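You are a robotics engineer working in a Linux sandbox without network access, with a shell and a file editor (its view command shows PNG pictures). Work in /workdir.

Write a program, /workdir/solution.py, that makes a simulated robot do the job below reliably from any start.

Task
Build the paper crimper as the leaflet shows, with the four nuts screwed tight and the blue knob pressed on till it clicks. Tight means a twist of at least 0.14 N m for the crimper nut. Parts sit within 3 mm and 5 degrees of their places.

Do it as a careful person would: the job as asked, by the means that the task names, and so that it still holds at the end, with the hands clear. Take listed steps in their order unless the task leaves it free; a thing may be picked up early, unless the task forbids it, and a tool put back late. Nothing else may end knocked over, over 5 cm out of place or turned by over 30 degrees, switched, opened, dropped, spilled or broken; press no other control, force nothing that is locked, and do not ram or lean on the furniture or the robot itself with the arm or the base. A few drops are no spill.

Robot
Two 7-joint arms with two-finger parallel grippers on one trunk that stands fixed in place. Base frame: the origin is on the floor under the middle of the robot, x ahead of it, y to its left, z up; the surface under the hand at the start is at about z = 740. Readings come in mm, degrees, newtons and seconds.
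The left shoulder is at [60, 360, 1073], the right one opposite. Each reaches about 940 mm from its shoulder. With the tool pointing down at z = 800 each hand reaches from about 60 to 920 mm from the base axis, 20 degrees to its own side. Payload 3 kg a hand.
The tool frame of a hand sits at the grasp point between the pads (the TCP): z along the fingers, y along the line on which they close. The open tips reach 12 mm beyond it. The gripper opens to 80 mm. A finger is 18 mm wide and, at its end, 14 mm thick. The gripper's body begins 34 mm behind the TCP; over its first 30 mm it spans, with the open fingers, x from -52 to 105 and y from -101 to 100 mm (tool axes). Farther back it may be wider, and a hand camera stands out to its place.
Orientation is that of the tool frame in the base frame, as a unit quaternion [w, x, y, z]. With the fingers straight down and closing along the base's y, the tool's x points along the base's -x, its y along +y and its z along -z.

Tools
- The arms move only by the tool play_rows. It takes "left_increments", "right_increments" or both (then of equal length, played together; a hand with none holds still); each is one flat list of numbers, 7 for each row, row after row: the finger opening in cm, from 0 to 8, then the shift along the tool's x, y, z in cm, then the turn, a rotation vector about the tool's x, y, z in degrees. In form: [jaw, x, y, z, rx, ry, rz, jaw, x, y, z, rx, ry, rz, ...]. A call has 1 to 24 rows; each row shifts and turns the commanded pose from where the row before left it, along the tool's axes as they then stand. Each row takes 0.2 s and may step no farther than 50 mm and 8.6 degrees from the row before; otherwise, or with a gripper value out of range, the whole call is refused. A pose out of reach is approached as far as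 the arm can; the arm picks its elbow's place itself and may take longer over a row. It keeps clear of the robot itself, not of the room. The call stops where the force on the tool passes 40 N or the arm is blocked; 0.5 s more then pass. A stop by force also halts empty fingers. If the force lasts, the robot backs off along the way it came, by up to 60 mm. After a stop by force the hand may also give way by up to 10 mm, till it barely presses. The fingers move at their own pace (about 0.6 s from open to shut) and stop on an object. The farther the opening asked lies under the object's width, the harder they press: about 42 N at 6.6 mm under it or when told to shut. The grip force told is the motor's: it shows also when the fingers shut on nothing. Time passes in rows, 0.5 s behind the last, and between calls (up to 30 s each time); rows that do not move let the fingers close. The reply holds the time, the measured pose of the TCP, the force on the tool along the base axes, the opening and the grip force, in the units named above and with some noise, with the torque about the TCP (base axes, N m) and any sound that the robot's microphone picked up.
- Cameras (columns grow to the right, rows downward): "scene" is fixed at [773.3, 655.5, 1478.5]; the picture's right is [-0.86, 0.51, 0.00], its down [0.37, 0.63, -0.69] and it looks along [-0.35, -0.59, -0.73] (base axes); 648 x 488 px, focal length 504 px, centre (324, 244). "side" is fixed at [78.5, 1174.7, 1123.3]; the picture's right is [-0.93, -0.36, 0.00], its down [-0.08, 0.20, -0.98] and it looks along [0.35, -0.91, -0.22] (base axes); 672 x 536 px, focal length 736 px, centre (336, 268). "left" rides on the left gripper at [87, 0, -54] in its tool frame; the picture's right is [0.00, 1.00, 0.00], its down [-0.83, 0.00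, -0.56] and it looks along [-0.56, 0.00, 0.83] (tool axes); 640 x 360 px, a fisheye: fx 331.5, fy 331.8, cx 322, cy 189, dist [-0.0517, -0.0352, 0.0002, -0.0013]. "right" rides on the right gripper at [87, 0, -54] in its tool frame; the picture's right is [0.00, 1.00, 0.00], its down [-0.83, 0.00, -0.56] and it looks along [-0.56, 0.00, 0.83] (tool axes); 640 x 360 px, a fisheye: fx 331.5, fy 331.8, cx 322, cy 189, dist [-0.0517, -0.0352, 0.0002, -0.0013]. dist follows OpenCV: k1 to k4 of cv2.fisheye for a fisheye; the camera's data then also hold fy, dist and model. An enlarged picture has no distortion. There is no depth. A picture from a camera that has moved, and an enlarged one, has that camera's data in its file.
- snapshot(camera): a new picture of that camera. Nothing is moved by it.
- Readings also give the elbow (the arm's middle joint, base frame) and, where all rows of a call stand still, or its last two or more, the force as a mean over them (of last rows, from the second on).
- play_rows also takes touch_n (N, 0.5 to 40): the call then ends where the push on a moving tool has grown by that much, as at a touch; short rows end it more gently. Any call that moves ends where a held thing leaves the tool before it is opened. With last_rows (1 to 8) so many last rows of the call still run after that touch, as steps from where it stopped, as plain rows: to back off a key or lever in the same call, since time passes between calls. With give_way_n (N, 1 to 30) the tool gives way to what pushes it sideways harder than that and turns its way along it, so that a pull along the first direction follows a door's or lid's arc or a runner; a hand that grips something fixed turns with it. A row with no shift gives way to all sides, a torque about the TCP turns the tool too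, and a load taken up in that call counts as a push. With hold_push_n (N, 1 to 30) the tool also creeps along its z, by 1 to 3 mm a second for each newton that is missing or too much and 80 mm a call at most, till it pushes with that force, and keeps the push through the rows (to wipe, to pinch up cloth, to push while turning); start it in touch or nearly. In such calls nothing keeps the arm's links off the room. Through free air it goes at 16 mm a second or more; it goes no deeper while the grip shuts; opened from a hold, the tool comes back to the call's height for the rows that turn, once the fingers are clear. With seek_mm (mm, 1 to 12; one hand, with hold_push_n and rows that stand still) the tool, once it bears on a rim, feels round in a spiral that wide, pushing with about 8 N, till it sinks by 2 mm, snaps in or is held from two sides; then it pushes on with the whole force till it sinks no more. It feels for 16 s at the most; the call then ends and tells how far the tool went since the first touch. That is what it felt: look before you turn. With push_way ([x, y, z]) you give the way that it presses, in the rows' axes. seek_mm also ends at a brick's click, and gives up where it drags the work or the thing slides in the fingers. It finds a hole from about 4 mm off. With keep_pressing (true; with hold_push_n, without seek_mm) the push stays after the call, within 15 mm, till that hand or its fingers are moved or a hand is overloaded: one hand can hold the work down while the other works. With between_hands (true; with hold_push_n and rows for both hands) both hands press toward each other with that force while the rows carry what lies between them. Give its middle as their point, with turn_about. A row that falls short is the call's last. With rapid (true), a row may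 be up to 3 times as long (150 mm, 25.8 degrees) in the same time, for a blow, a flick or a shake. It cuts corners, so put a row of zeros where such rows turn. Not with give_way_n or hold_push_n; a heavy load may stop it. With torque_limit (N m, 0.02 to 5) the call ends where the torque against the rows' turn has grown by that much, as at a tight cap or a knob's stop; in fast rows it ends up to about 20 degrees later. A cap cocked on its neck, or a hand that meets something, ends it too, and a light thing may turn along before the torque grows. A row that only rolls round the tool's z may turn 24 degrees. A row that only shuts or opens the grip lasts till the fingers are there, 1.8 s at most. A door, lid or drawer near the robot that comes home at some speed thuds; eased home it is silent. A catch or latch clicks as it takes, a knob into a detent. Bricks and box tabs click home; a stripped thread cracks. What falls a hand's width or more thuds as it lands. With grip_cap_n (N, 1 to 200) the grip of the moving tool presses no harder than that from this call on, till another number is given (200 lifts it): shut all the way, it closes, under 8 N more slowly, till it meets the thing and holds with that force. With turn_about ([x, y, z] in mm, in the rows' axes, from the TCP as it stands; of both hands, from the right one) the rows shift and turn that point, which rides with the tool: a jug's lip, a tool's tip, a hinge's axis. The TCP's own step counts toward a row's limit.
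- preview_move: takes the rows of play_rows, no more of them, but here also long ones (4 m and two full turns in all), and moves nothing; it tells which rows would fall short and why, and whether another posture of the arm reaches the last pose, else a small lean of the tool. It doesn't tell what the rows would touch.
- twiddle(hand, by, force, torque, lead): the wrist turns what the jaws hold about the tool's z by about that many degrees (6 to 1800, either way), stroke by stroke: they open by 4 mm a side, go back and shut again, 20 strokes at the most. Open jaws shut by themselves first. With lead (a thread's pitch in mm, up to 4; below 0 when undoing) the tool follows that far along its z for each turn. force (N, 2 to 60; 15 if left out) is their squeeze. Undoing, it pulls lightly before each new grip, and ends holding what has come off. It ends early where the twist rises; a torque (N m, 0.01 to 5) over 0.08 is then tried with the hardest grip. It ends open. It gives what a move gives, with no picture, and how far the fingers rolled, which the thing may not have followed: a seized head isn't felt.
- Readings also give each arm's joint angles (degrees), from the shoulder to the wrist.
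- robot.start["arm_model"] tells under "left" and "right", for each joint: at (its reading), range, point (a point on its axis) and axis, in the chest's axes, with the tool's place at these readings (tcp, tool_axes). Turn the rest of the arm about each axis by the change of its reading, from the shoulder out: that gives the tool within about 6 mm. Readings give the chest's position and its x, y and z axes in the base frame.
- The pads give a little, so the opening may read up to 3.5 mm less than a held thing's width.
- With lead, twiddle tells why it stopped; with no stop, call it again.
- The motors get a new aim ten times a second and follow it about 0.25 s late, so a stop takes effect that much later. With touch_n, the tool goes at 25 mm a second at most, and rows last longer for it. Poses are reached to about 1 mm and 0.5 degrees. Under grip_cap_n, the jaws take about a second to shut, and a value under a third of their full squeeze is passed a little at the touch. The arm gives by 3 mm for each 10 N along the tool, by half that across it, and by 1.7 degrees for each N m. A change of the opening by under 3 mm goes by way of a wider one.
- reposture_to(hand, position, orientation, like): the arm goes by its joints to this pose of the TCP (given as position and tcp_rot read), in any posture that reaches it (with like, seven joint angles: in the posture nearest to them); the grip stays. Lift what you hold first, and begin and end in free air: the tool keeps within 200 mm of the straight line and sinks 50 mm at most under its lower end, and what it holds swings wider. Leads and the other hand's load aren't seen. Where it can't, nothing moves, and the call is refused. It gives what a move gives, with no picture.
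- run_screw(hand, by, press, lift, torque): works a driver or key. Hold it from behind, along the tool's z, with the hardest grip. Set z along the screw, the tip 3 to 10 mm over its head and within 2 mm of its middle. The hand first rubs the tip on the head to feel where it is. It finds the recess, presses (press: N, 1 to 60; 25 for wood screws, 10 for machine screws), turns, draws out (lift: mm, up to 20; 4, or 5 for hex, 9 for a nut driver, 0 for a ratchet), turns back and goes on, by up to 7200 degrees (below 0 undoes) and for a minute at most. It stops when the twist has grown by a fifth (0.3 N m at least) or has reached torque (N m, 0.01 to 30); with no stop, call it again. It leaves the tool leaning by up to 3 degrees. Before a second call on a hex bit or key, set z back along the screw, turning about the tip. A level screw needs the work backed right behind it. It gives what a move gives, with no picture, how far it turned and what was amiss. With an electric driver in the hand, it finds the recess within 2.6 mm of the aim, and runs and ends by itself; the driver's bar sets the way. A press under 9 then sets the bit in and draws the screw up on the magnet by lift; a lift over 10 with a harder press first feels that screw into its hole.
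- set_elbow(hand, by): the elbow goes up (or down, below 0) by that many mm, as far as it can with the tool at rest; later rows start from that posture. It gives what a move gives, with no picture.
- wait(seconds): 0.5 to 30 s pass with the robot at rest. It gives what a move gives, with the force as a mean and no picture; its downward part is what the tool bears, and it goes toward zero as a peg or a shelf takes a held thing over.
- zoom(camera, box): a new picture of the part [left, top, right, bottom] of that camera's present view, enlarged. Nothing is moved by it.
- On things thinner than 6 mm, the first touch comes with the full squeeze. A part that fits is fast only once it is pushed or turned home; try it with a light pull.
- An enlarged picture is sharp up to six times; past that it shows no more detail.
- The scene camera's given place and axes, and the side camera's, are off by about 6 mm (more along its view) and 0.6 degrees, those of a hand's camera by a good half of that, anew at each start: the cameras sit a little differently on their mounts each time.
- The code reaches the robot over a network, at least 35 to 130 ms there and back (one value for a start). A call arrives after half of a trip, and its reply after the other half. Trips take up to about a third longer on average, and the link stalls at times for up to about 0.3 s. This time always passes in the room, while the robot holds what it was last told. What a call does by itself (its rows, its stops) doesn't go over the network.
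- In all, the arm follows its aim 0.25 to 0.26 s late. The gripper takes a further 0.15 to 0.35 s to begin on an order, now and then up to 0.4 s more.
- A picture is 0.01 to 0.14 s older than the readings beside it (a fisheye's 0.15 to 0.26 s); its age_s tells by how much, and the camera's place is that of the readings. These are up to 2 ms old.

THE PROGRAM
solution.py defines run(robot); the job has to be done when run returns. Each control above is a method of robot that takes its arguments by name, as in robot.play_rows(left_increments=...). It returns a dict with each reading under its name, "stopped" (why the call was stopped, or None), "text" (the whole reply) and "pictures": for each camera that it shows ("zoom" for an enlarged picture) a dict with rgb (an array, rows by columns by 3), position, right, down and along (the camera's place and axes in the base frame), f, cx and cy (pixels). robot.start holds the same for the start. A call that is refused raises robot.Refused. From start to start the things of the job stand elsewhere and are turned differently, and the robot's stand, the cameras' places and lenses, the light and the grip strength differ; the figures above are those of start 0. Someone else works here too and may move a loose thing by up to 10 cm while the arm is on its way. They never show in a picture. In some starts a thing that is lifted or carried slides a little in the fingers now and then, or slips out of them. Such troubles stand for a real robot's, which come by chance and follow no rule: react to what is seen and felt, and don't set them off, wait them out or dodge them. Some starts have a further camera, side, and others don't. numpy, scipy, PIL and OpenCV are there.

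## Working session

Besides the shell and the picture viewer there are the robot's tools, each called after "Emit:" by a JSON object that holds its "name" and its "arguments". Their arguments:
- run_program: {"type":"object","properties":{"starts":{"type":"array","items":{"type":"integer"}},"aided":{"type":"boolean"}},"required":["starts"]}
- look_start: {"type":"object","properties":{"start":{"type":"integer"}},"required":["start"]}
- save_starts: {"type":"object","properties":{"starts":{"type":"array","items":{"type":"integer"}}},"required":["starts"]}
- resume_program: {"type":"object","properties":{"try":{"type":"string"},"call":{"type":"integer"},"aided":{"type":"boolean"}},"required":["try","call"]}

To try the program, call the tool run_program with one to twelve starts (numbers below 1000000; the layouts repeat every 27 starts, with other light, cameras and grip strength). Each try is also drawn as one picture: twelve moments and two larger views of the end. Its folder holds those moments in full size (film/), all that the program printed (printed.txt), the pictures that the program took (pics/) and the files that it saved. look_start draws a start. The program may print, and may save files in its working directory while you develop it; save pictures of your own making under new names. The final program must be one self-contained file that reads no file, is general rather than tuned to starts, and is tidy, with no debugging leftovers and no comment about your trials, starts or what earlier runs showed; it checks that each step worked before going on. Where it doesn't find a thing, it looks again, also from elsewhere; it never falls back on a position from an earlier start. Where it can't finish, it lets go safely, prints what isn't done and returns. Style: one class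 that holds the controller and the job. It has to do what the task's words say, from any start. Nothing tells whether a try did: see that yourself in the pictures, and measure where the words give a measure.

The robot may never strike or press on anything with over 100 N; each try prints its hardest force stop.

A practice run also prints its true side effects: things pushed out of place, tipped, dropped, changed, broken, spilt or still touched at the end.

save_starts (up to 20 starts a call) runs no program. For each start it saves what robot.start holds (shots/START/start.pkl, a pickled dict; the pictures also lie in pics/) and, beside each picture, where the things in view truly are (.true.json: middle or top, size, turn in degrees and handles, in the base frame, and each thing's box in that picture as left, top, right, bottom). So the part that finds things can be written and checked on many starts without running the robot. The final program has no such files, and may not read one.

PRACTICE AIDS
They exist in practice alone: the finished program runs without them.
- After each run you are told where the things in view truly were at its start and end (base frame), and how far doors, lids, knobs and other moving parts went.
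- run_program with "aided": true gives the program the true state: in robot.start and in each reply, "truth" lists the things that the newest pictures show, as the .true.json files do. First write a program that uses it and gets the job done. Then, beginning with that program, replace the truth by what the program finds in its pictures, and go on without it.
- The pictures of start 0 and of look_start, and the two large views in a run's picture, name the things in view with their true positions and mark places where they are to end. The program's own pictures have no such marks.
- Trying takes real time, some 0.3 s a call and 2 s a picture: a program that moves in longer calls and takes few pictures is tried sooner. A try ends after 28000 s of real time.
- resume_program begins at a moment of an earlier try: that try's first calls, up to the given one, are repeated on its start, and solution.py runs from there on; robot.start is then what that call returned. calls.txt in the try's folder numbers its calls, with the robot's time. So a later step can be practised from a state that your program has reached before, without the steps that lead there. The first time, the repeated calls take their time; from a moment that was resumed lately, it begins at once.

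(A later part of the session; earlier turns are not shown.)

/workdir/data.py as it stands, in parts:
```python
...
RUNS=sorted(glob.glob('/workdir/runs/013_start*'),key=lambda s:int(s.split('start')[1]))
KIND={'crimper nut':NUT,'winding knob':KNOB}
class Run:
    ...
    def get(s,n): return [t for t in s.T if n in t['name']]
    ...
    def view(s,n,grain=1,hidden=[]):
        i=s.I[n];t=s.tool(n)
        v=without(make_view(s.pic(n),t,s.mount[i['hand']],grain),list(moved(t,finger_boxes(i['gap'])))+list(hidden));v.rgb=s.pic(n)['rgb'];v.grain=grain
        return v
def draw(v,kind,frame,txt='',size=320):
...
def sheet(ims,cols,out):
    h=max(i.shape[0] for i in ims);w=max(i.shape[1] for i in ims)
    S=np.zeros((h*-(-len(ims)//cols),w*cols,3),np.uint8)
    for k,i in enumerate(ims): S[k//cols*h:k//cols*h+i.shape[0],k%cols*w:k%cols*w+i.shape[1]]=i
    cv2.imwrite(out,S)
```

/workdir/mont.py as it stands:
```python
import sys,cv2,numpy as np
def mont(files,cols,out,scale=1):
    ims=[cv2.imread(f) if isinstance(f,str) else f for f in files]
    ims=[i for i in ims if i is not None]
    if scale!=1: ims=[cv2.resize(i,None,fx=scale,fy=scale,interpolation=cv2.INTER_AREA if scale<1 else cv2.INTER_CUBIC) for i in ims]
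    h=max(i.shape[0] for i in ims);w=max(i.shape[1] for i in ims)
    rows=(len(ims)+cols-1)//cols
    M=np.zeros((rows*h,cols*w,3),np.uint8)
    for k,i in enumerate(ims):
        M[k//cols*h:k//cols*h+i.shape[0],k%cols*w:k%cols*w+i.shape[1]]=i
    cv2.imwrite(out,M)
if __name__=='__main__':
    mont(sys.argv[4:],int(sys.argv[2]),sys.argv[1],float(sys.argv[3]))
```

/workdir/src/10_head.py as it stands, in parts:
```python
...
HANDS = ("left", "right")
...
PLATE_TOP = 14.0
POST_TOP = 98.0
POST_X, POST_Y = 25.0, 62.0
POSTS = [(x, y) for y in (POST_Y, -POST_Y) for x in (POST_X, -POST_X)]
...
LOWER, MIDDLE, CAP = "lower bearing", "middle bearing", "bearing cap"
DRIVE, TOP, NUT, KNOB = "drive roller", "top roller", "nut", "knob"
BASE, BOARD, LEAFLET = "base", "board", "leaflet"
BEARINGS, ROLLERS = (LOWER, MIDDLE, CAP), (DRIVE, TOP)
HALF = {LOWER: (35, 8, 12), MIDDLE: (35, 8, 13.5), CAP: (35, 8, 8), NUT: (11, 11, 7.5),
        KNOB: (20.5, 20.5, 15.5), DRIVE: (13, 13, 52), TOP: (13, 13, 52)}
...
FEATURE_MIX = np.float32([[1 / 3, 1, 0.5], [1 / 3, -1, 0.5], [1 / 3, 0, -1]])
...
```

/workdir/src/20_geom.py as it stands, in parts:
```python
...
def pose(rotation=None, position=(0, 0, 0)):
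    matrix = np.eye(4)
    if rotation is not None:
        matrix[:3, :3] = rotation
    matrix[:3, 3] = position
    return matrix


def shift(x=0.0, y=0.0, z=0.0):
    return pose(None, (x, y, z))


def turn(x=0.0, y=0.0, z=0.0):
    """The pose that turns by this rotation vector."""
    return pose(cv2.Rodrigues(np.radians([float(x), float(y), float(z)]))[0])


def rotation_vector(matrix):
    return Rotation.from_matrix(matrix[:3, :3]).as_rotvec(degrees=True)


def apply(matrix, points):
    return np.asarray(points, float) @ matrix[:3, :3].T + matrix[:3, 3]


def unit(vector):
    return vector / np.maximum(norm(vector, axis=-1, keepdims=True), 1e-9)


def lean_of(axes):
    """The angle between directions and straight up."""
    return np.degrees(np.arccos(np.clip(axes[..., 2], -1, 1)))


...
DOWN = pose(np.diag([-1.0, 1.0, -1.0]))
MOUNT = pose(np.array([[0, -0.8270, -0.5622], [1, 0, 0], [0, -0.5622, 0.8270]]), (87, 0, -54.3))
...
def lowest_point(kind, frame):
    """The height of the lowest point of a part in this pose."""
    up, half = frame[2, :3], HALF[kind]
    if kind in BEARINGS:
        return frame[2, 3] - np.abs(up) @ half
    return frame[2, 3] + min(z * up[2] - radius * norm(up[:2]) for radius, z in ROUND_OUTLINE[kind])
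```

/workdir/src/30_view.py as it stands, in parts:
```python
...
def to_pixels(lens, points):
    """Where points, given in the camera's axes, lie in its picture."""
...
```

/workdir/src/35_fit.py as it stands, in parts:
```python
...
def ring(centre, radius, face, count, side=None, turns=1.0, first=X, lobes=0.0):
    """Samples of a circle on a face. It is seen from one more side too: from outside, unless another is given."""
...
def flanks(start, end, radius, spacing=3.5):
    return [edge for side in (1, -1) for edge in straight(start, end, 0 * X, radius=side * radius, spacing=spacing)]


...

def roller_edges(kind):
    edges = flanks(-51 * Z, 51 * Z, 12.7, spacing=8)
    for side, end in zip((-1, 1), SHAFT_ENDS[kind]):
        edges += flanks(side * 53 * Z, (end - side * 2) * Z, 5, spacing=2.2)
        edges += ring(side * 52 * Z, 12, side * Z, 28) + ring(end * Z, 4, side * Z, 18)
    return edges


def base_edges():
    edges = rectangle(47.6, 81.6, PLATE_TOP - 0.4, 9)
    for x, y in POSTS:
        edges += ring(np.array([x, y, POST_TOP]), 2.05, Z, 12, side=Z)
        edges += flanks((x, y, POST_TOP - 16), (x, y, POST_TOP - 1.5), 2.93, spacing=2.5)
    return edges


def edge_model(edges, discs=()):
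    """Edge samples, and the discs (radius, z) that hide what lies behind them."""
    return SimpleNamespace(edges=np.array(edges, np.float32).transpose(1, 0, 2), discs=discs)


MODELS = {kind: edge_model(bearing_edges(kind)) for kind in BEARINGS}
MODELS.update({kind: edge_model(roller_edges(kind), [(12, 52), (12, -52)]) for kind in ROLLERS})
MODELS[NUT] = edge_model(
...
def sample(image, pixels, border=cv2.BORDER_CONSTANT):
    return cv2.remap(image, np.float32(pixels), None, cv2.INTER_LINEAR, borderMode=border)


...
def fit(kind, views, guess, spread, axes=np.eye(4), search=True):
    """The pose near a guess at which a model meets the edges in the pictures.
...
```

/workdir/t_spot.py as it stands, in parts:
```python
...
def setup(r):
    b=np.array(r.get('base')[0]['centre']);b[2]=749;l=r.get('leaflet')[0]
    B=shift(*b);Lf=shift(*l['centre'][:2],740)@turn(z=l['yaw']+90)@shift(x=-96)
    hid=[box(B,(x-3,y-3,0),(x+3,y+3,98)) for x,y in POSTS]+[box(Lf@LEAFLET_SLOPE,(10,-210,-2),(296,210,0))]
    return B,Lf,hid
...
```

```bash
cd /workdir && python3 - <<'E'
s=open('src/35_fit.py').read()
a=s.index('def roller_edges');b=s.index('def base_edges')
s=s[:a]+'''def roller_edges():
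    edges = flanks(-51 * Z, 51 * Z, 13, spacing=10)
    for end in (Z, -Z):
        edges += flanks(58 * end, 73 * end, 5, spacing=1.2) + ring(52 * end, 12.5, end, 28) + ring(74.5 * end, 4.5, end, 18)
    return edges


'''+s[b:]
s=s.replace("edge_model(roller_edges(kind), ","edge_model(roller_edges(), ")
open('src/35_fit.py','w').write(s)
s=open('src/40_map.py').read()
s+='''

def lying_guesses(kind):
    """The ways in which a part may lie along a patch, the usual one first, each with its spread of turns."""
    if kind in BEARINGS:
        return [(turn(x=roll), (7, 7, 9)) for roll in ((0, 90) if kind == MIDDLE else (0, 90, 180, 270))]
    if kind in ROLLERS:
        return [(turn(y=90), (0.1, 2, 6))]
    flat = [(turn(x=roll) @ turn(z=phase), (3, 3, 10)) for roll in (0, 180) for phase in (0, 15)]
    return flat + [(turn(z=angle) @ turn(x=75), (15, 15, 20)) for angle in range(0, 360, 45)]


def gear_tint(views, frame):
    """How the colour of a roller's +z end differs from that of its ribs."""
    across = unit(np.cross(frame[:3, 2], Z))
    arc = [12 * (Z * np.cos(angle) + across * np.sin(angle)) for angle in np.linspace(-0.6, 0.6, 15)]
    points = apply(frame, np.outer([44, 46, 48, 50, 30, 32, 34, 36], Z))[:, None] + arc
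    bands = np.mean([sample(view.features, to_pixels(view.lens, apply(inv(view.camera), points))) for view in views], 0)
    return bands[:4].mean((0, 1)) - bands[4:].mean((0, 1))


def lying_pose(kind, views, patch, ground):
    """The pose of the part that lies at a patch, or None if the pictures show no such part."""
    fits, sight = [], unit(patch[:3, 3] - views[-1].camera[:3, 3])
    for lying, turns in lying_guesses(kind):
        guess = patch @ lying
        rise = ground + 4 * (kind in ROLLERS) - lowest_point(kind, guess)
        guess = shift(*sight[:2] / sight[2] * (rise + 4), rise) @ guess
        fits.append(fit(kind, views, guess, (5, 5, 3.5, *turns), patch))
    fits[0].evidence += 8
    best = max(fits, key=lambda found: found.evidence)
    if best.score < 0.33:
        return None
    frame = best.frame
    if kind in ROLLERS:
        frame = max(frame, frame @ turn(x=180), key=lambda either: norm(gear_tint(views, either)))
        if (gear_tint(views, frame)[2] < -0.25) != (kind == DRIVE):
            return None
    if kind in (NUT, *ROLLERS):
        frame = frame @ turn(z=np.degrees(np.arctan2(frame[2, 1], frame[2, 0])))
    return frame
'''
open('src/40_map.py','w').write(s)
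E
cat > src/45_grasp.py <<'E'


# ---------------------------------------------------------------- grasps and seats

def grasps(kind):
    """The tool poses that hold a part, in its frame; each with the width between the pads and a cost."""
    half, found = np.array(HALF[kind]), []
    if kind in BEARINGS:
        closings = [(turn(), 0.0), (turn(z=90), 0.4), (turn(x=90), 0.4)]
    else:
        closings = [(turn(z=angle), 0.0) for angle in range(15, 195, 30 if kind == KNOB else 15)]
    for (closing, cost), angle, flip in product(closings, range(0, 360, 15), (0, 180)):
        tool = closing @ turn(y=angle) @ DOWN @ turn(z=flip)
        if kind in BEARINGS:
            height, back = 0, 1 + np.min(half / (abs(tool[:3, 2]) + 1e-9))
            width = 2 * abs(tool[:3, 1]) @ half
        else:
            height, back, width = ROUND_GRIP[kind]
        found.append((shift(z=height) @ tool @ shift(z=-back), width, cost))
    return found


def likenesses(kind):
    """The turns after which a part looks the same."""
    if kind not in BEARINGS:
        return [turn(z=angle) for angle in range(0, 360, 30)]
    return [turn(), turn(z=180)] + [turn(x=180), turn(y=180)] * (kind == MIDDLE)


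def seat(kind, frame, engaged, way=-Z):
    """A part's place in the crimper's frame, the way in, and how far it has to slide along that way."""
    return SimpleNamespace(kind=kind, frame=frame, engaged=engaged, way=way)


def bearing_seats(kind, height):
    return [seat(kind, shift(0, y, height), POST_TOP - height + HALF[kind][2]) for y in (POST_Y, -POST_Y)]


STEPS = [bearing_seats(LOWER, 26), [seat(DRIVE, shift(z=38) @ turn(x=-90), 20)],
         bearing_seats(MIDDLE, 51.5), [seat(TOP, shift(z=65) @ turn(x=-90), 20)],
         bearing_seats(CAP, 73), [seat(NUT, shift(x, y, 88.5), 17) for x, y in POSTS],
         [seat(KNOB, shift(0, -100.5, 38) @ turn(x=90), 15, way=Y)]]
E
cat > t_find.py <<'E'
from t_spot import *
t0=time.time();ims=[]
for d in RUNS[int(sys.argv[1]):int(sys.argv[2])]:
    r=Run(d);B,Lf,hid=setup(r);b=B[:3,3];out=[]
    for k in range(13):
        if f'part{k}_1' not in r.I: continue
        t=r.I[f'part{k}_0']['truth'];kind=KIND.get(t['name'],t['name']);c=np.array(t['centre'])
        if kind in ROLLERS: c=c.copy();c[1]=b[1]-235
        S,x=sight(r,f'part{k}_raw',B,hid,[kind if kind!=TOP else DRIVE])
        S=[s for s in S if norm(s.frame[:2,3]-c[:2])<30]
        if not S: print(r.n,k,kind,'NOT SPOTTED',x is None);continue
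        s=max(S,key=lambda s:s.score)
        V=[r.view(f'part{k}_{j}',r.I[f'part{k}_{j}']['pic']['f']/norm(c-r.I[f'part{k}_{j}']['pic']['position'])/1.5) for j in (0,1)]
        o=max(abs(s.frame[0,3]-b[0])-160,abs(s.frame[1,3]-b[1])-370)
        F=lying_pose(kind,V,s.frame,749-9*np.clip(o/30+.5,0,1))
        if F is None: print(r.n,k,kind,'NO FIT');continue
        e=F[:3,3]-c;tl=lean_of(F[:3,2]);dt=abs(tl-t['tilt']) if kind!=MIDDLE else abs(min(tl,180-tl)-t['tilt'])
        bad=norm(e[:2])>2 or abs(e[2])>3 or dt>5 or s.score<.7 or (kind in ROLLERS and F[1,2]<.9)
        if bad: print(r.n,k,kind,'spot',round(s.score,2),(s.frame[:2,3]-c[:2]),'e',e,'tilt',t['tilt'],round(tl),flush=True)
print(time.time()-t0)
E
(python3 t_find.py 0 6 > /tmp/a.txt &  python3 t_find.py 6 12 > /tmp/b.txt; wait); cat /tmp/a.txt /tmp/b.txt
```

```text
0 1 nut spot 0.77 [-4. -2.] e [-0.2 -2.8 -4.7] tilt 90 39
0 12 drive roller NO FIT
5 2 lower bearing spot 0.53 [-16.  13.] e [-0.1  0.1 -0.5] tilt 0 1
5 12 drive roller spot 0.81 [  5. -12.] e [-4.   0.7 -1.4] tilt 90 90
6 1 lower bearing spot 0.72 [10. -3.] e [ 1.6 -0.1 -3.4] tilt 15 14
6 5 lower bearing spot 0.86 [9. 1.] e [ 2.5  1.5 -3.3] tilt 0 2
6 12 drive roller spot 0.83 [  7. -12.] e [-3.5  0.7  0.1] tilt 90 90
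7 1 nut spot 0.64 [-8. -4.] e [-0.2 -0.  -0.9] tilt 54 54
7 9 lower bearing spot 0.63 [ 2. -5.] e [ 0.2 -0.4 -0.5] tilt 0 1
8 6 nut spot 0.96 [-3. -2.] e [-2.2 -0.9  2.1] tilt 0 13
8 9 lower bearing spot 0.55 [-16. -10.] e [-1.3 -0.4  0.2] tilt 0 0
8 10 top roller spot 0.82 [ 7. -2.] e [-2.9  1.1 -2.3] tilt 90 91
8 11 drive roller spot 0.81 [  5. -10.] e [-4.2 -0.3  0.5] tilt 90 90
105.45677757263184
10 0 lower bearing spot 0.63 [-7.  8.] e [-0.2  0.5  0.3] tilt 0 0
10 12 drive roller NO FIT
15 8 lower bearing spot 0.54 [-4. -3.] e [ 0.2 -0.1 -0.8] tilt 0 1
15 11 drive roller spot 0.84 [  5. -14.] e [-4.3  0.4 -1. ] tilt 90 90
16 0 bearing cap spot 0.84 [-5.  2.] e [-0.2  2.8 -2. ] tilt 0 2
16 1 lower bearing spot 0.92 [ 0. -4.] e [ 0.8  1.4 -1.6] tilt 0 179
16 4 bearing cap spot 0.79 [  4. -11.] e [ 1.4  1.2 -4.3] tilt 0 0
16 5 middle bearing spot 0.96 [-2.  1.] e [ 0.4  2.3 -1.5] tilt 0 2
16 11 drive roller NO FIT
18 0 lower bearing spot 0.61 [-7.  0.] e [0.4 0.1 1.2] tilt 90 91
18 9 middle bearing spot 0.99 [ 5. -2.] e [-1.   0.1  3.5] tilt 0 1
18 10 bearing cap spot 0.95 [-7.  3.] e [ 1.5 -0.1 -3.3] tilt 90 91
18 12 drive roller NO FIT
21 12 drive roller spot 0.8 [  5. -12.] e [-3.5  0.3 -0.7] tilt 90 90
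106.92673254013062
```

```bash
cd /workdir && cat > t_one.py <<'E'
from t_spot import *
ims=[]
for st,k in ((0,1),(8,6),(16,1),(0,12)):
    r=Run(f'/workdir/runs/013_start{st}');B,Lf,hid=setup(r);b=B[:3,3]
    t=r.I[f'part{k}_0']['truth'];kind=KIND.get(t['name'],t['name']);c=np.array(t['centre'])
    if kind in ROLLERS: c=c.copy();c[1]=b[1]-235
    S,x=sight(r,f'part{k}_raw',B,hid,[kind if kind!=TOP else DRIVE])
    s=max([s for s in S if norm(s.frame[:2,3]-c[:2])<30],key=lambda s:s.score)
    V=[r.view(f'part{k}_{j}',r.I[f'part{k}_{j}']['pic']['f']/norm(c-r.I[f'part{k}_{j}']['pic']['position'])/1.5) for j in (0,1)]
    W=[r.view(f'part{k}_{j}',2) for j in (0,1)]
    o=max(abs(s.frame[0,3]-b[0])-160,abs(s.frame[1,3]-b[1])-370)
    R=[];f0=fit
    def fit(*a,**k):
        R.append(f0(*a,**k));return R[-1]
    import data;data.fit=fit
    F=lying_pose(kind,V,s.frame,749-9*np.clip(o/30+.5,0,1));fit=f0;data.fit=f0
    for f in R: print(st,k,(f.frame[:3,3]-c),f.frame[:3,2].round(2)*10,round(f.score,2),round(f.evidence))
    R.sort(key=lambda f:-f.evidence)
    for f in (R*2)[:2]: ims+=[draw(w,kind,f.frame,f'{f.score:.2f}',400) for w in W]
sheet(ims,4,'v/a.png')
E
python3 t_one.py
```

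```text
0 1 [-3.9  1.1 -4. ] [ 0.1  0.  10. ] 0.24 -3
0 1 [-3.6  1.  -3.5] [ 0.1  0.  10. ] 0.25 -10
0 1 [-1.9  1.5 -1.6] [ -0.2  -0.1 -10. ] 0.27 -7
0 1 [-2.2  1.8 -1.7] [ -0.2  -0.  -10. ] 0.28 -4
0 1 [-1.9  4.6 -0.5] [-3.3 -6.3  7. ] 0.25 -10
0 1 [-1.9  0.3 -2.5] [ 9.2 -1.8 -3.4] 0.29 -3
0 1 [-3.9 -1.8 -2.5] [4.6 2.2 8.6] 0.33 6
0 1 [-3.5 -1.9 -2.7] [5.2 3.1 8. ] 0.35 11
0 1 [-0.2 -2.8 -4.7] [-3.6  5.2  7.8] 0.39 16
0 1 [ 0.  -2.9 -4.5] [-4.2  4.9  7.6] 0.37 13
0 1 [-0.2  0.5 -1.2] [-9.6 -0.4  2.6] 0.26 -7
0 1 [-0.7  0.7  0.3] [-9.4 -2.1  2.8] 0.24 -12
8 6 [-0.5  0.  -0.1] [ 0.2  0.1 10. ] 0.43 32
8 6 [-0.7  0.1 -0.1] [ 0.2  0.  10. ] 0.42 22
8 6 [-0.5  0.2  2.7] [  0.1   0.  -10. ] 0.3 0
8 6 [-0.5  0.1  3.2] [  0.1  -0.  -10. ] 0.28 -4
8 6 [-0.4  1.6  2. ] [-1.2 -2.9  9.5] 0.37 13
8 6 [-1.   0.9 -0.5] [ 1.2 -1.1  9.9] 0.43 23
8 6 [-2.3 -0.8  1.9] [1.8 1.4 9.7] 0.45 27
8 6 [-2.2 -0.9  2.1] [1.5 1.7 9.7] 0.47 32
8 6 [-2.1 -1.2  2.6] [1.1 2.3 9.7] 0.47 31
8 6 [ 3.5 -1.   2. ] [-5.7  1.6  8. ] 0.4 17
8 6 [2.8 0.1 2.5] [-5.9 -0.1  8.1] 0.38 14
8 6 [1.8 0.9 2.7] [-5.  -1.6  8.5] 0.4 16
16 1 [ 0.4  1.2 -1.9] [-0.1 -0.1 10. ] 0.44 46
16 1 [-2.5 -1.  -5.2] [ 1.1 -9.9  1.1] 0.22 -19
16 1 [ 0.8  1.4 -1.6] [ -0.2   0.2 -10. ] 0.52 50
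16 1 [  0.4  -1.9 -10.7] [-1.4  9.9 -0.7] 0.25 -12
0 12 [-4.1 -0.4 -1.1] [ 0.4 10.   0.1] 0.33 15
```

View /workdir/v/a.png

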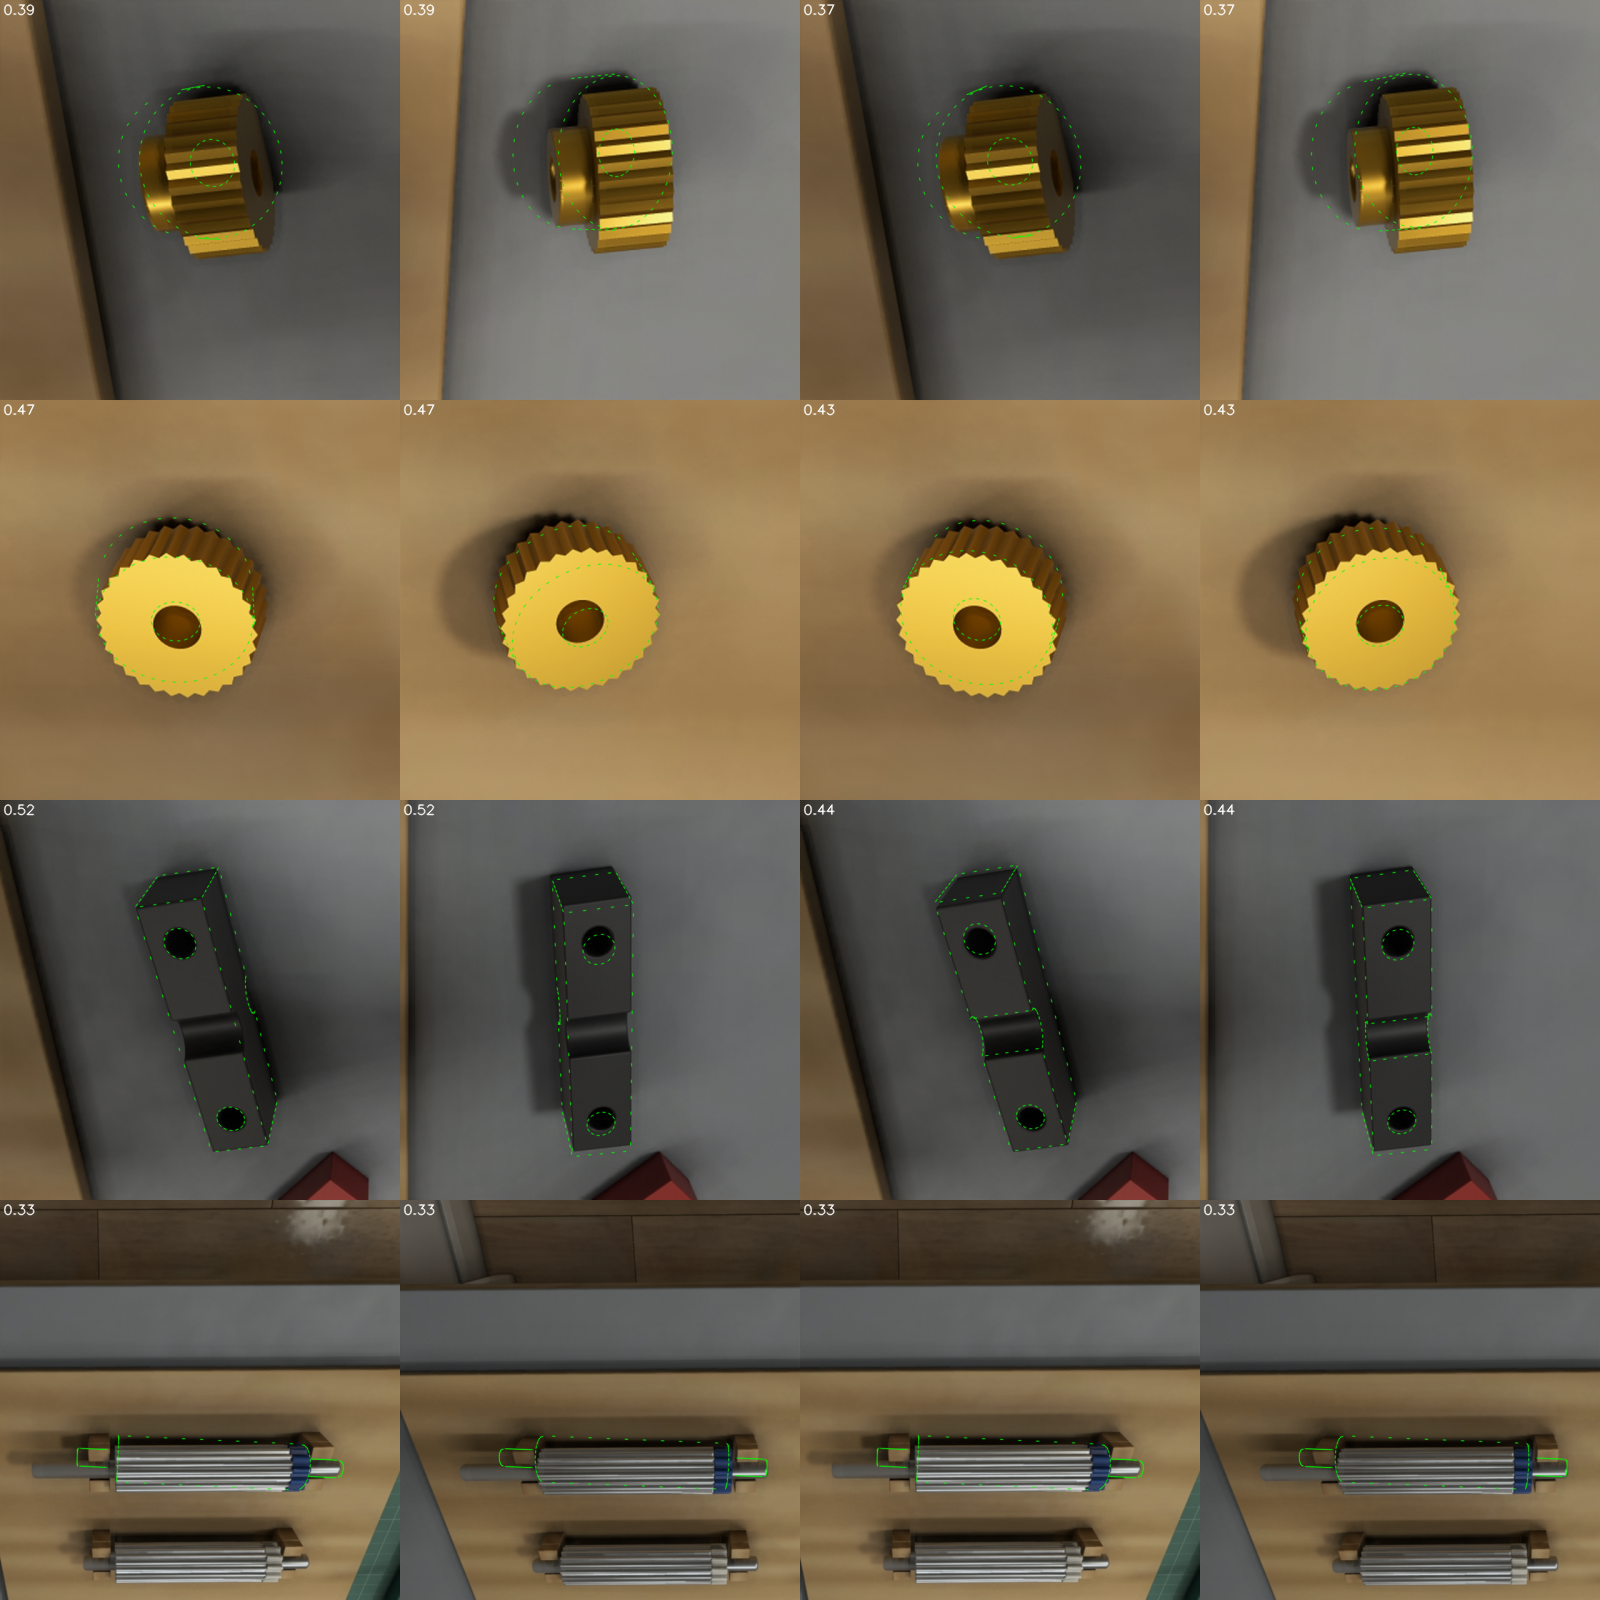

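```bash
cd /workdir && cat > t_cal2.py <<'E'
from data import *
np.set_printoptions(precision=2,suppress=True,linewidth=200)
MARKS=np.array([(x,y,POST_TOP) for x,y in POSTS]+[(x*1.9,y*1.3,PLATE_TOP) for x,y in POSTS])
for d in RUNS:
    r=Run(d);b=r.get('base')[0]['centre'];base=shift(b[0],b[1],749);M={}
    for h in HANDS:
        sights=[]
        for k in range(5):
            v=r.view(f'cal_{h}{k}');f=fit(BASE,[v],base,(3,3,3,.5,.5,1.));sights.append((v.tool,apply(inv(v.camera)@f.frame,MARKS)))
        def un(p): return MOUNT@shift(*p[:3])@turn(*p[3:6]), base@shift(*p[6:9])@turn(z=p[9])
        def res(p):
            m,b=un(p)
            return np.r_[np.ravel([(unit(apply(inv(t@m)@b,MARKS))-unit(P))*200/0.2 for t,P in sights]),p/[4,4,6,.6,.6,.6,20,20,10,.03]]
        o=least_squares(res,np.zeros(10),loss='soft_l1');M[h]=un(o.x)[0]
        print(r.n,h,o.x,round(np.sqrt(np.mean(o.fun[:-10]**2))*.2,2))
    pickle.dump(M,open(d+'/mount.pkl','wb'))
E
python3 t_cal2.py
```

```text
0 left [ 0.8   2.86  7.27  0.13 -0.22 -0.11  0.13  0.05 -0.2  -0.02] 0.37
0 right [-0.24 -4.14 -3.19 -0.16  0.19  0.3   0.24  0.31 -0.17  0.02] 0.15
3 left [ 0.38  2.51 -2.5   0.35  0.02 -0.39  0.21  0.08 -0.2   0.  ] 0.09
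3 right [ 1.06  1.61  3.   -0.32  0.02 -0.17 -0.04  0.33 -0.38 -0.  ] 0.11
5 left [ 1.13  0.63 -3.61  0.1   0.13  0.14 -0.31  0.04  0.51 -0.01] 0.11
5 right [ 2.99  2.49  0.68  0.25 -0.23  0.27 -0.37 -0.07 -1.42 -0.  ] 0.12
6 left [ 0.59  1.24  4.34 -0.21 -0.03  0.41  0.25  0.49  0.21  0.02] 0.28
6 right [ 0.22  2.21  7.17  0.25 -0.28  0.36  0.23  0.31  0.32  0.  ] 0.14
7 left [ 1.64 -4.76 -2.79 -0.01  0.11  0.05 -0.05 -0.   -0.03  0.01] 0.08
7 right [ 1.29  0.59  0.78  0.    0.1  -0.17  0.16  0.01  0.23  0.  ] 0.08
8 left [ 3.83  1.74 -2.   -0.21 -0.05 -0.02 -0.39 -0.22  0.2   0.03] 0.26
8 right [ 0.41 -0.15  1.03  0.15  0.06 -0.01 -0.25  0.13 -0.24  0.02] 0.12
10 left [ 3.02 -2.04 -0.13 -0.06 -0.2  -0.3   0.05  0.15  0.37  0.01] 0.07
10 right [-1.64 -0.8  -1.91 -0.11  0.09  0.21  0.21  0.14  0.13 -0.01] 0.09
12 left [-0.05  1.21  1.47  0.09 -0.46  0.19 -0.26  0.05 -0.14 -0.01] 0.15
12 right [ 0.22  0.53  0.4  -0.34  0.01  0.6   0.14  0.34 -0.19  0.  ] 0.14
15 left [ 0.18  0.94 -3.81 -0.44 -0.62 -0.01 -0.15  0.12 -0.28 -0.02] 0.11
15 right [-2.29 -0.23  5.24 -0.82  0.19 -0.12 -0.49 -0.01 -0.52 -0.  ] 0.12
16 left [-0.67  0.56  3.2  -0.2   0.25  0.13 -0.06  1.21 -0.83  0.02] 0.47
16 right [-0.52  0.11 -0.62  0.19 -0.38 -0.32  0.1   0.29  0.23  0.  ] 0.15
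18 left [ 1.23  1.54  0.37 -0.17  0.09  0.33 -0.01  0.35  0.98 -0.02] 0.13
18 right [-2.46 -0.06 -3.26 -0.25 -0.19 -0.14 -0.06  0.2  -0.76 -0.03] 0.16
21 left [-0.29 -1.    1.4  -0.39 -0.02  0.1  -0.1   0.16 -0.35  0.01] 0.13
21 right [ 2.83  0.49  0.98 -0.34 -0.58  0.1  -0.04  0.35 -0.18 -0.02] 0.19
```

```bash
cd /workdir && cat > t_cal3.py <<'E'
from data import *
np.set_printoptions(precision=2,suppress=True,linewidth=200)
MARKS=np.array([(x,y,POST_TOP) for x,y in POSTS]+[(x*1.9,y*1.3,PLATE_TOP) for x,y in POSTS])
for st in 16,0,6,7:
    r=Run(f'/workdir/runs/013_start{st}');b=r.get('base')[0]['centre'];base=shift(b[0],b[1],749)
    for h in HANDS:
        N=[f'cal_{h}{k}' for k in range(5)]
        print(st,h,'pic-vs-quat world',*[rotation_vector(r.tool(n)@inv(r.I[n]['tool'])) for n in N])
        sights=[]
        for n in N:
            v=r.view(n);f=fit(BASE,[v],base,(3,3,3,.5,.5,1.));sights.append((v.tool,apply(inv(v.camera)@f.frame,MARKS),r.I[n]['tool'],f.score))
        for mode in 'free','yaw0','bias','quat':
            def un(p): return MOUNT@shift(*p[:3])@turn(*p[3:6]), base@shift(*p[6:9])@turn(z=p[9])
            def res(p):
                m,b=un(p);W=turn(*p[10:13])[:3,:3]
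                return np.r_[np.ravel([(unit(apply(inv(pose(W@(q if mode=='quat' else t)[:3,:3],t[:3,3])@m)@b,MARKS))-unit(P))*200/0.2 for t,P,q,s in sights]),p/[4,4,6,.6,.6,.6,20,20,10,5 if mode in('free','quat') else .03,*[1 if mode=='bias' else .001]*3]]
            o=least_squares(res,np.zeros(13),loss='soft_l1')
            print('   ',mode,o.x,np.sqrt(np.mean(o.fun[:-13].reshape(5,-1)**2,1))*.2)
        print('   ',np.array([s[3] for s in sights]))
E
python3 t_cal3.py
```

```text
16 left pic-vs-quat world [ 0.03 -0.    0.07] [ 0.08 -0.05  0.1 ] [-0.02 -0.12  0.03] [ 0.04 -0.02  0.09] [ 0.04 -0.01 -0.04]
    free [-1.32  0.66  3.49 -0.14  0.58 -0.52 -0.15  1.35 -1.16  0.77  0.   -0.    0.  ] [0.13 0.48 0.24 0.89 0.41]
    yaw0 [-0.78  0.58  3.2  -0.17  0.28  0.16 -0.16  1.23 -0.96  0.01  0.   -0.   -0.  ] [0.2  0.5  0.14 0.79 0.57]
    bias [-0.25  1.56  3.11  0.06  0.15  0.05  0.53  1.58 -0.8   0.01  0.16 -0.25 -0.05] [0.2  0.5  0.14 0.73 0.6 ]
    quat [-1.59  0.81  3.23 -0.15  0.61 -0.45 -0.22  1.22 -0.83  0.68  0.   -0.    0.  ] [0.14 0.47 0.31 0.88 0.41]
    [0.82 0.84 0.75 0.6  0.78]
16 right pic-vs-quat world [ 0.13 -0.02 -0.01] [-0.   -0.07  0.06] [ 0.07 -0.08  0.06] [ 0.08 -0.03  0.14] [-0.06 -0.08  0.03]
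    free [-0.63  0.16 -0.64  0.23 -0.37 -0.33 -0.01  0.2   0.21  0.03 -0.   -0.   -0.  ] [0.07 0.14 0.13 0.18 0.09]
    yaw0 [-0.61  0.16 -0.65  0.23 -0.38 -0.3  -0.01  0.2   0.21  0.   -0.   -0.   -0.  ] [0.07 0.14 0.13 0.18 0.09]
    bias [-0.94  0.59 -0.66  0.32 -0.29 -0.33  0.37  0.    0.29 -0.   -0.08 -0.13 -0.09] [0.06 0.16 0.07 0.15 0.1 ]
    quat [-1.49  0.1  -0.68  0.23 -0.11 -0.61 -0.2   0.11  0.22  0.33 -0.   -0.   -0.  ] [0.07 0.12 0.13 0.16 0.07]
    [0.84 0.85 0.82 0.68 0.8 ]
0 left pic-vs-quat world [ 0.23 -0.03 -0.11] [ 0.08 -0.1  -0.07] [-0.02 -0.05  0.04] [0.07 0.08 0.07] [ 0.08 -0.03 -0.11]
    free [ 1.48  2.29  7.3  -0.05 -0.46  0.23  0.17  0.19 -0.33 -0.47 -0.    0.   -0.  ] [0.65 0.11 0.22 0.13 0.11]
    yaw0 [ 0.94  2.25  7.3  -0.05 -0.23 -0.14  0.17  0.19 -0.32 -0.02 -0.   -0.    0.  ] [0.74 0.12 0.12 0.13 0.14]
    bias [ 0.56  2.23  7.28 -0.06 -0.14 -0.05  0.15 -0.28 -0.32 -0.02 -0.18  0.    0.02] [0.71 0.15 0.13 0.07 0.14]
    quat [ 1.47  2.33  7.23 -0.05 -0.57  0.46  0.15 -0.11 -0.23 -0.71 -0.    0.   -0.  ] [0.39 0.09 0.22 0.09 0.12]
    [0.7  0.87 0.78 0.82 0.78]
0 right pic-vs-quat world [ 0.07 -0.15 -0.02] [ 0.04 -0.   -0.12] [-0.   -0.05 -0.02] [-0.06 -0.02 -0.1 ] [-0.03 -0.09 -0.1 ]
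    free [-0.58 -4.12 -3.2  -0.16  0.33  0.03  0.25  0.3  -0.14  0.35 -0.   -0.   -0.  ] [0.11 0.11 0.2  0.13 0.08]
    yaw0 [-0.25 -4.15 -3.19 -0.17  0.19  0.31  0.24  0.31 -0.17  0.02 -0.   -0.   -0.  ] [0.07 0.09 0.25 0.13 0.1 ]
    bias [-0.92 -3.94 -3.17 -0.12  0.4   0.1   0.42  0.1  -0.1  -0.01 -0.08 -0.06 -0.34] [0.05 0.1  0.08 0.1  0.05]
    quat [-0.86 -4.51 -3.07 -0.29  0.44 -0.1   0.22  0.35 -0.28  0.58 -0.   -0.   -0.  ] [0.1  0.1  0.21 0.15 0.08]
    [0.82 0.82 0.77 0.82 0.74]
6 left pic-vs-quat world [ 0.01 -0.01  0.12] [-0.    0.01  0.04] [ 0.05 -0.    0.04] [-0.04 -0.    0.12] [ 0.08 -0.03  0.05]
    free [-0.57  1.48  4.29 -0.13  0.44 -0.2   0.16  0.42  0.25  0.84  0.   -0.    0.  ] [0.4  0.29 0.33 0.24 0.11]
    yaw0 [ 0.5   1.36  4.31 -0.17  0.    0.44  0.17  0.46  0.24  0.02  0.   -0.    0.  ] [0.5  0.33 0.23 0.24 0.13]
    bias [ 0.77  2.21  4.26  0.03 -0.1   0.55  1.08  0.7   0.45  0.02  0.11 -0.36  0.16] [0.39 0.35 0.18 0.24 0.2 ]
    quat [-0.37  1.41  4.39 -0.16  0.36  0.02  0.18  0.43  0.19  0.55  0.   -0.    0.  ] [0.4  0.31 0.3  0.27 0.14]
    [0.7  0.85 0.79 0.65 0.79]
6 right pic-vs-quat world [-0.   -0.06 -0.03] [-0.03 -0.04 -0.01] [0.08 0.02 0.07] [-0.04  0.01  0.11] [ 0.05 -0.05  0.01]
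    free [ 0.17  2.21  7.17  0.25 -0.25  0.3   0.24  0.31  0.32  0.07 -0.    0.   -0.  ] [0.2  0.16 0.08 0.15 0.09]
    yaw0 [ 0.22  2.21  7.17  0.25 -0.28  0.35  0.23  0.31  0.32  0.   -0.    0.   -0.  ] [0.2  0.16 0.09 0.15 0.09]
    bias [-0.15  2.08  7.21  0.22 -0.17  0.33  0.12  0.1   0.28 -0.   -0.09  0.04 -0.09] [0.18 0.17 0.06 0.13 0.1 ]
    quat [ 0.27  2.    7.38  0.22 -0.31  0.39  0.2   0.27  0.1  -0.08 -0.    0.   -0.  ] [0.16 0.13 0.14 0.16 0.11]
    [0.83 0.86 0.81 0.82 0.79]
7 left pic-vs-quat world [-0.07  0.09  0.08] [-0.03 -0.08  0.02] [0.06 0.03 0.04] [ 0.02 -0.05  0.19] [0.03 0.05 0.03]
    free [ 1.49 -4.77 -2.79 -0.01  0.17 -0.08 -0.05 -0.   -0.04  0.17 -0.   -0.    0.  ] [0.04 0.1  0.05 0.07 0.08]
    yaw0 [ 1.64 -4.76 -2.79 -0.01  0.11  0.06 -0.05 -0.   -0.04  0.01 -0.   -0.   -0.  ] [0.05 0.1  0.07 0.08 0.08]
    bias [ 1.36 -4.55 -2.81  0.04  0.18  0.07  0.13 -0.2   0.    0.01 -0.08 -0.07 -0.03] [0.05 0.1  0.04 0.08 0.06]
    quat [ 1.71 -4.62 -2.84  0.06  0.1  -0.01 -0.15 -0.04  0.01  0.   -0.   -0.   -0.  ] [0.09 0.13 0.11 0.14 0.1 ]
    [0.81 0.9  0.8  0.85 0.8 ]
7 right pic-vs-quat world [ 0.04 -0.03  0.12] [ 0.05 -0.04  0.  ] [0.05 0.03 0.11] [-0.04 -0.04  0.05] [ 0.04 -0.03  0.1 ]
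    free [ 1.23  0.59  0.78  0.    0.13 -0.23  0.16  0.01  0.23  0.08 -0.   -0.   -0.  ] [0.06 0.07 0.06 0.11 0.07]
    yaw0 [ 1.29  0.59  0.78  0.    0.1  -0.17  0.16  0.01  0.23  0.   -0.   -0.   -0.  ] [0.06 0.07 0.07 0.11 0.08]
    bias [ 1.02  0.64  0.77  0.02  0.17 -0.17  0.22 -0.18  0.24  0.   -0.07 -0.02 -0.05] [0.05 0.09 0.05 0.09 0.06]
    quat [ 1.13  0.37  0.98 -0.04  0.16 -0.22  0.15 -0.03 -0.01 -0.   -0.   -0.    0.  ] [0.06 0.04 0.05 0.12 0.05]
    [0.79 0.8  0.76 0.73 0.74]
```

```bash
cd /workdir && cat > t_par.py <<'E'
from t_spot import *
import data
if not os.path.exists('/tmp/cases.pkl'):
  cases=[]
  for d in RUNS:
    r=Run(d);B,Lf,hid=setup(r);b=B[:3,3]
    for k in range(13):
        if f'part{k}_1' not in r.I: continue
        t=r.I[f'part{k}_0']['truth'];kind=KIND.get(t['name'],t['name']);c=np.array(t['centre'])
        if kind in ROLLERS: c=c.copy();c[1]=b[1]-235
        S,x=sight(r,f'part{k}_raw',B,hid,[kind if kind!=TOP else DRIVE])
        s=max([s for s in S if norm(s.frame[:2,3]-c[:2])<30],key=lambda s:s.score)
        o=max(abs(s.frame[0,3]-b[0])-160,abs(s.frame[1,3]-b[1])-370)
        cases.append((d,k,kind,c,t,s.frame,749-9*np.clip(o/30+.5,0,1)))
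  pickle.dump(cases,open('/tmp/cases.pkl','wb'))
cases=pickle.load(open('/tmp/cases.pkl','rb'));RR={d:Run(d) for d in RUNS}
MIX=FEATURE_MIX.copy()
def trial(kinds,w,faint,scale=1.5,only=None):
    data.FEATURE_MIX=MIX*np.float32([w,1,1]);data.FAINT_EDGE=faint;E=[];bad=[];SC=[]
    for d,k,kind,c,t,patch,ground in cases:
        if kind not in kinds or (only and not only(d,k,t)): continue
        r=RR[d];V=[r.view(f'part{k}_{j}',r.I[f'part{k}_{j}']['pic']['f']/norm(c-r.I[f'part{k}_{j}']['pic']['position'])/scale) for j in (0,1)]
        F=data.lying_pose(kind,V,patch,ground)
        if F is None: bad.append((r.n,k,'none'));continue
        e=F[:3,3]-c;tl=lean_of(F[:3,2]);dt=abs(tl-t['tilt']) if kind!=MIDDLE else abs(min(tl,180-tl)-t['tilt'])
        if norm(e[:2])>2.5 or abs(e[2])>4 or dt>7: bad.append((r.n,k,e.round().tolist(),round(dt)))
        else: E.append([*e,dt]);SC.append(fit(kind,V,F,[.1]*6,search=False).score)
    print(kinds,w,faint,scale,'mean',np.mean(E,0),'sd',np.std(E,0),'score min/med %.2f %.2f'%(min(SC),np.median(SC)),bad,flush=True)
if __name__=='__main__': exec(sys.argv[1])
E
python3 t_par.py "pass"; (python3 t_par.py "
for w,f in ((1,.02),(.3,.02),(.15,.02),(.15,.04),(.3,.04)): trial(ROLLERS,w,f); trial([LOWER],w,f)" > /tmp/a.txt & python3 t_par.py "
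for w,f in ((1,.02),(.3,.02),(.15,.02),(.15,.04),(.3,.04)): trial([NUT],w,f,only=lambda d,k,t:t['tilt']>0 or k%3==0)" > /tmp/b.txt; wait); cat /tmp/a.txt /tmp/b.txt
```

```text
('drive roller', 'top roller') 1 0.02 1.5 mean [-0.4 -0.5  0.4  0.9] sd [0.7 0.5 0.8 0.5] score min/med 0.38 0.48 [('0', 12, [-3.0, 1.0, -2.0], 1), ('3', 12, 'none'), ('5', 12, [-4.0, 1.0, -1.0], 1), ('6', 12, [-3.0, 1.0, -0.0], 1), ('7', 12, [-3.0, 0.0, -0.0], 1), ('8', 11, [-3.0, 0.0, -0.0], 0), ('10', 12, 'none'), ('16', 11, [-3.0, 1.0, -0.0], 0), ('18', 12, [-4.0, 1.0, -1.0], 1), ('21', 12, [-3.0, 1.0, -1.0], 1)]
['lower bearing'] 1 0.02 1.5 mean [ 0.2 -0.  -0.9  0.6] sd [0.7 0.5 1.1 0.3] score min/med 0.62 0.72 []
('drive roller', 'top roller') 0.3 0.02 1.5 mean [-0.6 -0.6  1.3  0.9] sd [0.3 0.3 0.8 0.5] score min/med 0.36 0.47 []
['lower bearing'] 0.3 0.02 1.5 mean [ 0.3 -0.  -1.2  0.7] sd [0.7 0.5 1.  0.7] score min/med 0.35 0.66 [('5', 2, 'none')]
('drive roller', 'top roller') 0.15 0.02 1.5 mean [-0.6 -0.6  1.3  0.9] sd [0.5 0.4 0.7 0.5] score min/med 0.34 0.44 []
['lower bearing'] 0.15 0.02 1.5 mean [ 0.2 -0.1 -1.   0.6] sd [0.5 0.5 1.  0.3] score min/med 0.46 0.62 [('5', 2, 'none'), ('6', 5, [3.0, 0.0, -3.0], 0)]
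('drive roller', 'top roller') 0.15 0.04 1.5 mean [-0.5 -0.5  1.   0.8] sd [0.7 0.5 1.2 0.6] score min/med 0.37 0.39 [('0', 12, 'none'), ('6', 11, 'none'), ('12', 10, 'none')]
['lower bearing'] 0.15 0.04 1.5 mean [ 0.3 -0.1 -1.2  0.7] sd [0.5 0.4 0.8 0.3] score min/med 0.36 0.52 [('5', 1, 'none'), ('5', 2, 'none'), ('6', 5, [3.0, 0.0, -3.0], 0), ('10', 0, 'none'), ('12', 1, 'none'), ('16', 1, 'none'), ('18', 0, 'none')]
('drive roller', 'top roller') 0.3 0.04 1.5 mean [-0.5 -0.6  1.   0.8] sd [0.7 0.4 1.  0.5] score min/med 0.34 0.43 [('12', 10, 'none')]
['lower bearing'] 0.3 0.04 1.5 mean [ 0.2 -0.1 -1.   0.6] sd [0.5 0.5 1.  0.3] score min/med 0.44 0.61 [('5', 2, 'none'), ('6', 5, [2.0, 0.0, -3.0], 1)]
['nut'] 1 0.02 1.5 mean [-0.2  0.2  0.7  1.3] sd [0.5 0.5 1.  0.5] score min/med 0.53 0.64 [('0', 1, [-2.0, -4.0, -0.0], 49)]
['nut'] 0.3 0.02 1.5 mean [-0.4  0.1  0.9  1.4] sd [0.5 0.5 1.  0.5] score min/med 0.49 0.59 [('0', 1, 'none')]
['nut'] 0.15 0.02 1.5 mean [-0.4  0.1  1.   1.5] sd [0.4 0.5 1.  0.6] score min/med 0.45 0.57 [('0', 1, 'none')]
['nut'] 0.15 0.04 1.5 mean [-0.4  0.1  1.   1.4] sd [0.4 0.5 0.9 0.6] score min/med 0.43 0.56 []
['nut'] 0.3 0.04 1.5 mean [-0.4  0.1  0.9  1.4] sd [0.5 0.5 1.  0.5] score min/med 0.48 0.58 [('0', 1, 'none')]
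```

```bash
cd /workdir && cat > t_par2.py <<'E'
from t_par import *
# repeat the two lying nuts with perturbed patches
rng=np.random.default_rng(0)
C=[c for c in cases if c[2]==NUT and c[4]['tilt']>0]
def go(w,faint,scale):
    data.FEATURE_MIX=MIX*np.float32([w,1,1]);data.FAINT_EDGE=faint;out=[]
    for d,k,kind,c,t,patch,ground in C:
        r=RR[d];V=[r.view(f'part{k}_{j}',r.I[f'part{k}_{j}']['pic']['f']/norm(c-r.I[f'part{k}_{j}']['pic']['position'])/scale) for j in (0,1)]
        o=[]
        for i in range(4):
            F=data.lying_pose(kind,V,patch@shift(*rng.normal(size=2)*2)@turn(z=rng.uniform(0,45)),ground)
            o.append(None if F is None else round(lean_of(F[:3,2])))
        tr=max((fit(kind,V,shift(*c)@turn(z=a)@turn(x=t['tilt']),(1,1,1,5,5,15)) for a in range(0,360,30)),key=lambda f:f.evidence)
        out.append((t['tilt'],o,round(tr.score,2),round(tr.evidence)))
    print(w,faint,scale,out,flush=True)
for p in eval(sys.argv[1]): go(*p)
E
sed -i 's/^if __name__==.__main__.: exec/if __name__=="__main__": exec/' t_par.py
(python3 t_par2.py "[(w,.02,s) for w in (.3,.12) for s in (1.5,2.3,3.2)]" > /tmp/a.txt & python3 t_par2.py "[(w,.02,s) for w in (.05,1) for s in (1.5,2.3,3.2)]" > /tmp/b.txt; wait); cat /tmp/a.txt /tmp/b.txt
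```

```text
0.3 0.02 1.5 [(90, [None, 40, None, 35], np.float64(0.64), 76), (54, [54, 54, 54, 54], np.float64(0.68), 76)]
0.3 0.02 2.3 [(90, [None, None, None, None], np.float64(0.62), 71), (54, [54, 54, 54, 54], np.float64(0.59), 59)]
0.3 0.02 3.2 [(90, [None, 90, 90, 90], np.float64(0.58), 64), (54, [54, 54, 54, 54], np.float64(0.54), 48)]
0.12 0.02 1.5 [(90, [None, None, 43, None], np.float64(0.64), 76), (54, [54, 54, 54, 54], np.float64(0.66), 74)]
0.12 0.02 2.3 [(90, [90, 90, 90, 90], np.float64(0.61), 69), (54, [54, 54, 54, 54], np.float64(0.57), 55)]
0.12 0.02 3.2 [(90, [90, 90, 90, 90], np.float64(0.59), 65), (54, [54, 54, 54, 54], np.float64(0.52), 45)]
0.05 0.02 1.5 [(90, [89, None, None, 89], np.float64(0.63), 74), (54, [54, 54, 54, 54], np.float64(0.66), 74)]
0.05 0.02 2.3 [(90, [90, 90, 90, 90], np.float64(0.6), 68), (54, [54, 54, 54, 54], np.float64(0.57), 55)]
0.05 0.02 3.2 [(90, [90, 90, 90, 90], np.float64(0.58), 64), (54, [54, 54, 54, 54], np.float64(0.52), 44)]
1 0.02 1.5 [(90, [41, 40, 39, 40], np.float64(0.66), 82), (54, [54, 54, 54, 54], np.float64(0.74), 89)]
1 0.02 2.3 [(90, [None, None, None, None], np.float64(0.63), 73), (54, [54, 54, 54, 54], np.float64(0.64), 68)]
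1 0.02 3.2 [(90, [None, None, None, None], np.float64(0.59), 66), (54, [54, 54, 54, 54], np.float64(0.57), 55)]
```

```bash
cd /workdir && (python3 t_par.py "
trial([NUT],.1,.02,2.3);trial([KNOB],.3,.02);trial([KNOB],.15,.02,2.3)" > /tmp/a.txt & python3 t_par.py "
for w in (1,.3):trial([MIDDLE,CAP],w,.02)
trial([LOWER],.6,.02)" > /tmp/b.txt; wait); cat /tmp/a.txt /tmp/b.txt
```

```text
['nut'] 0.1 0.02 2.3 mean [-0.5  0.1  1.1  1.4] sd [0.6 0.4 1.  0.6] score min/med 0.37 0.48 []
['knob'] 0.3 0.02 1.5 mean [-0.4 -0.1  1.2  1.7] sd [0.4 0.4 1.  0.3] score min/med 0.39 0.54 []
['knob'] 0.15 0.02 2.3 mean [-0.4  0.   1.5  1.7] sd [0.4 0.3 0.9 0.3] score min/med 0.37 0.43 [('21', 10, 'none')]
['middle bearing', 'bearing cap'] 1 0.02 1.5 mean [ 0.1  0.1 -0.3  0.7] sd [0.5 0.5 1.1 0.4] score min/med 0.54 0.74 [('18', 10, [1.0, 0.0, -3.0], 89)]
['middle bearing', 'bearing cap'] 0.3 0.02 1.5 mean [ 0.2  0.1 -0.4  0.9] sd [0.6 0.6 1.1 0.7] score min/med 0.48 0.69 []
['lower bearing'] 0.6 0.02 1.5 mean [ 0.1 -0.1 -0.9  0.5] sd [0.5 0.5 1.  0.3] score min/med 0.55 0.71 [('5', 2, 'none'), ('6', 5, [2.0, 0.0, -3.0], 1)]
```

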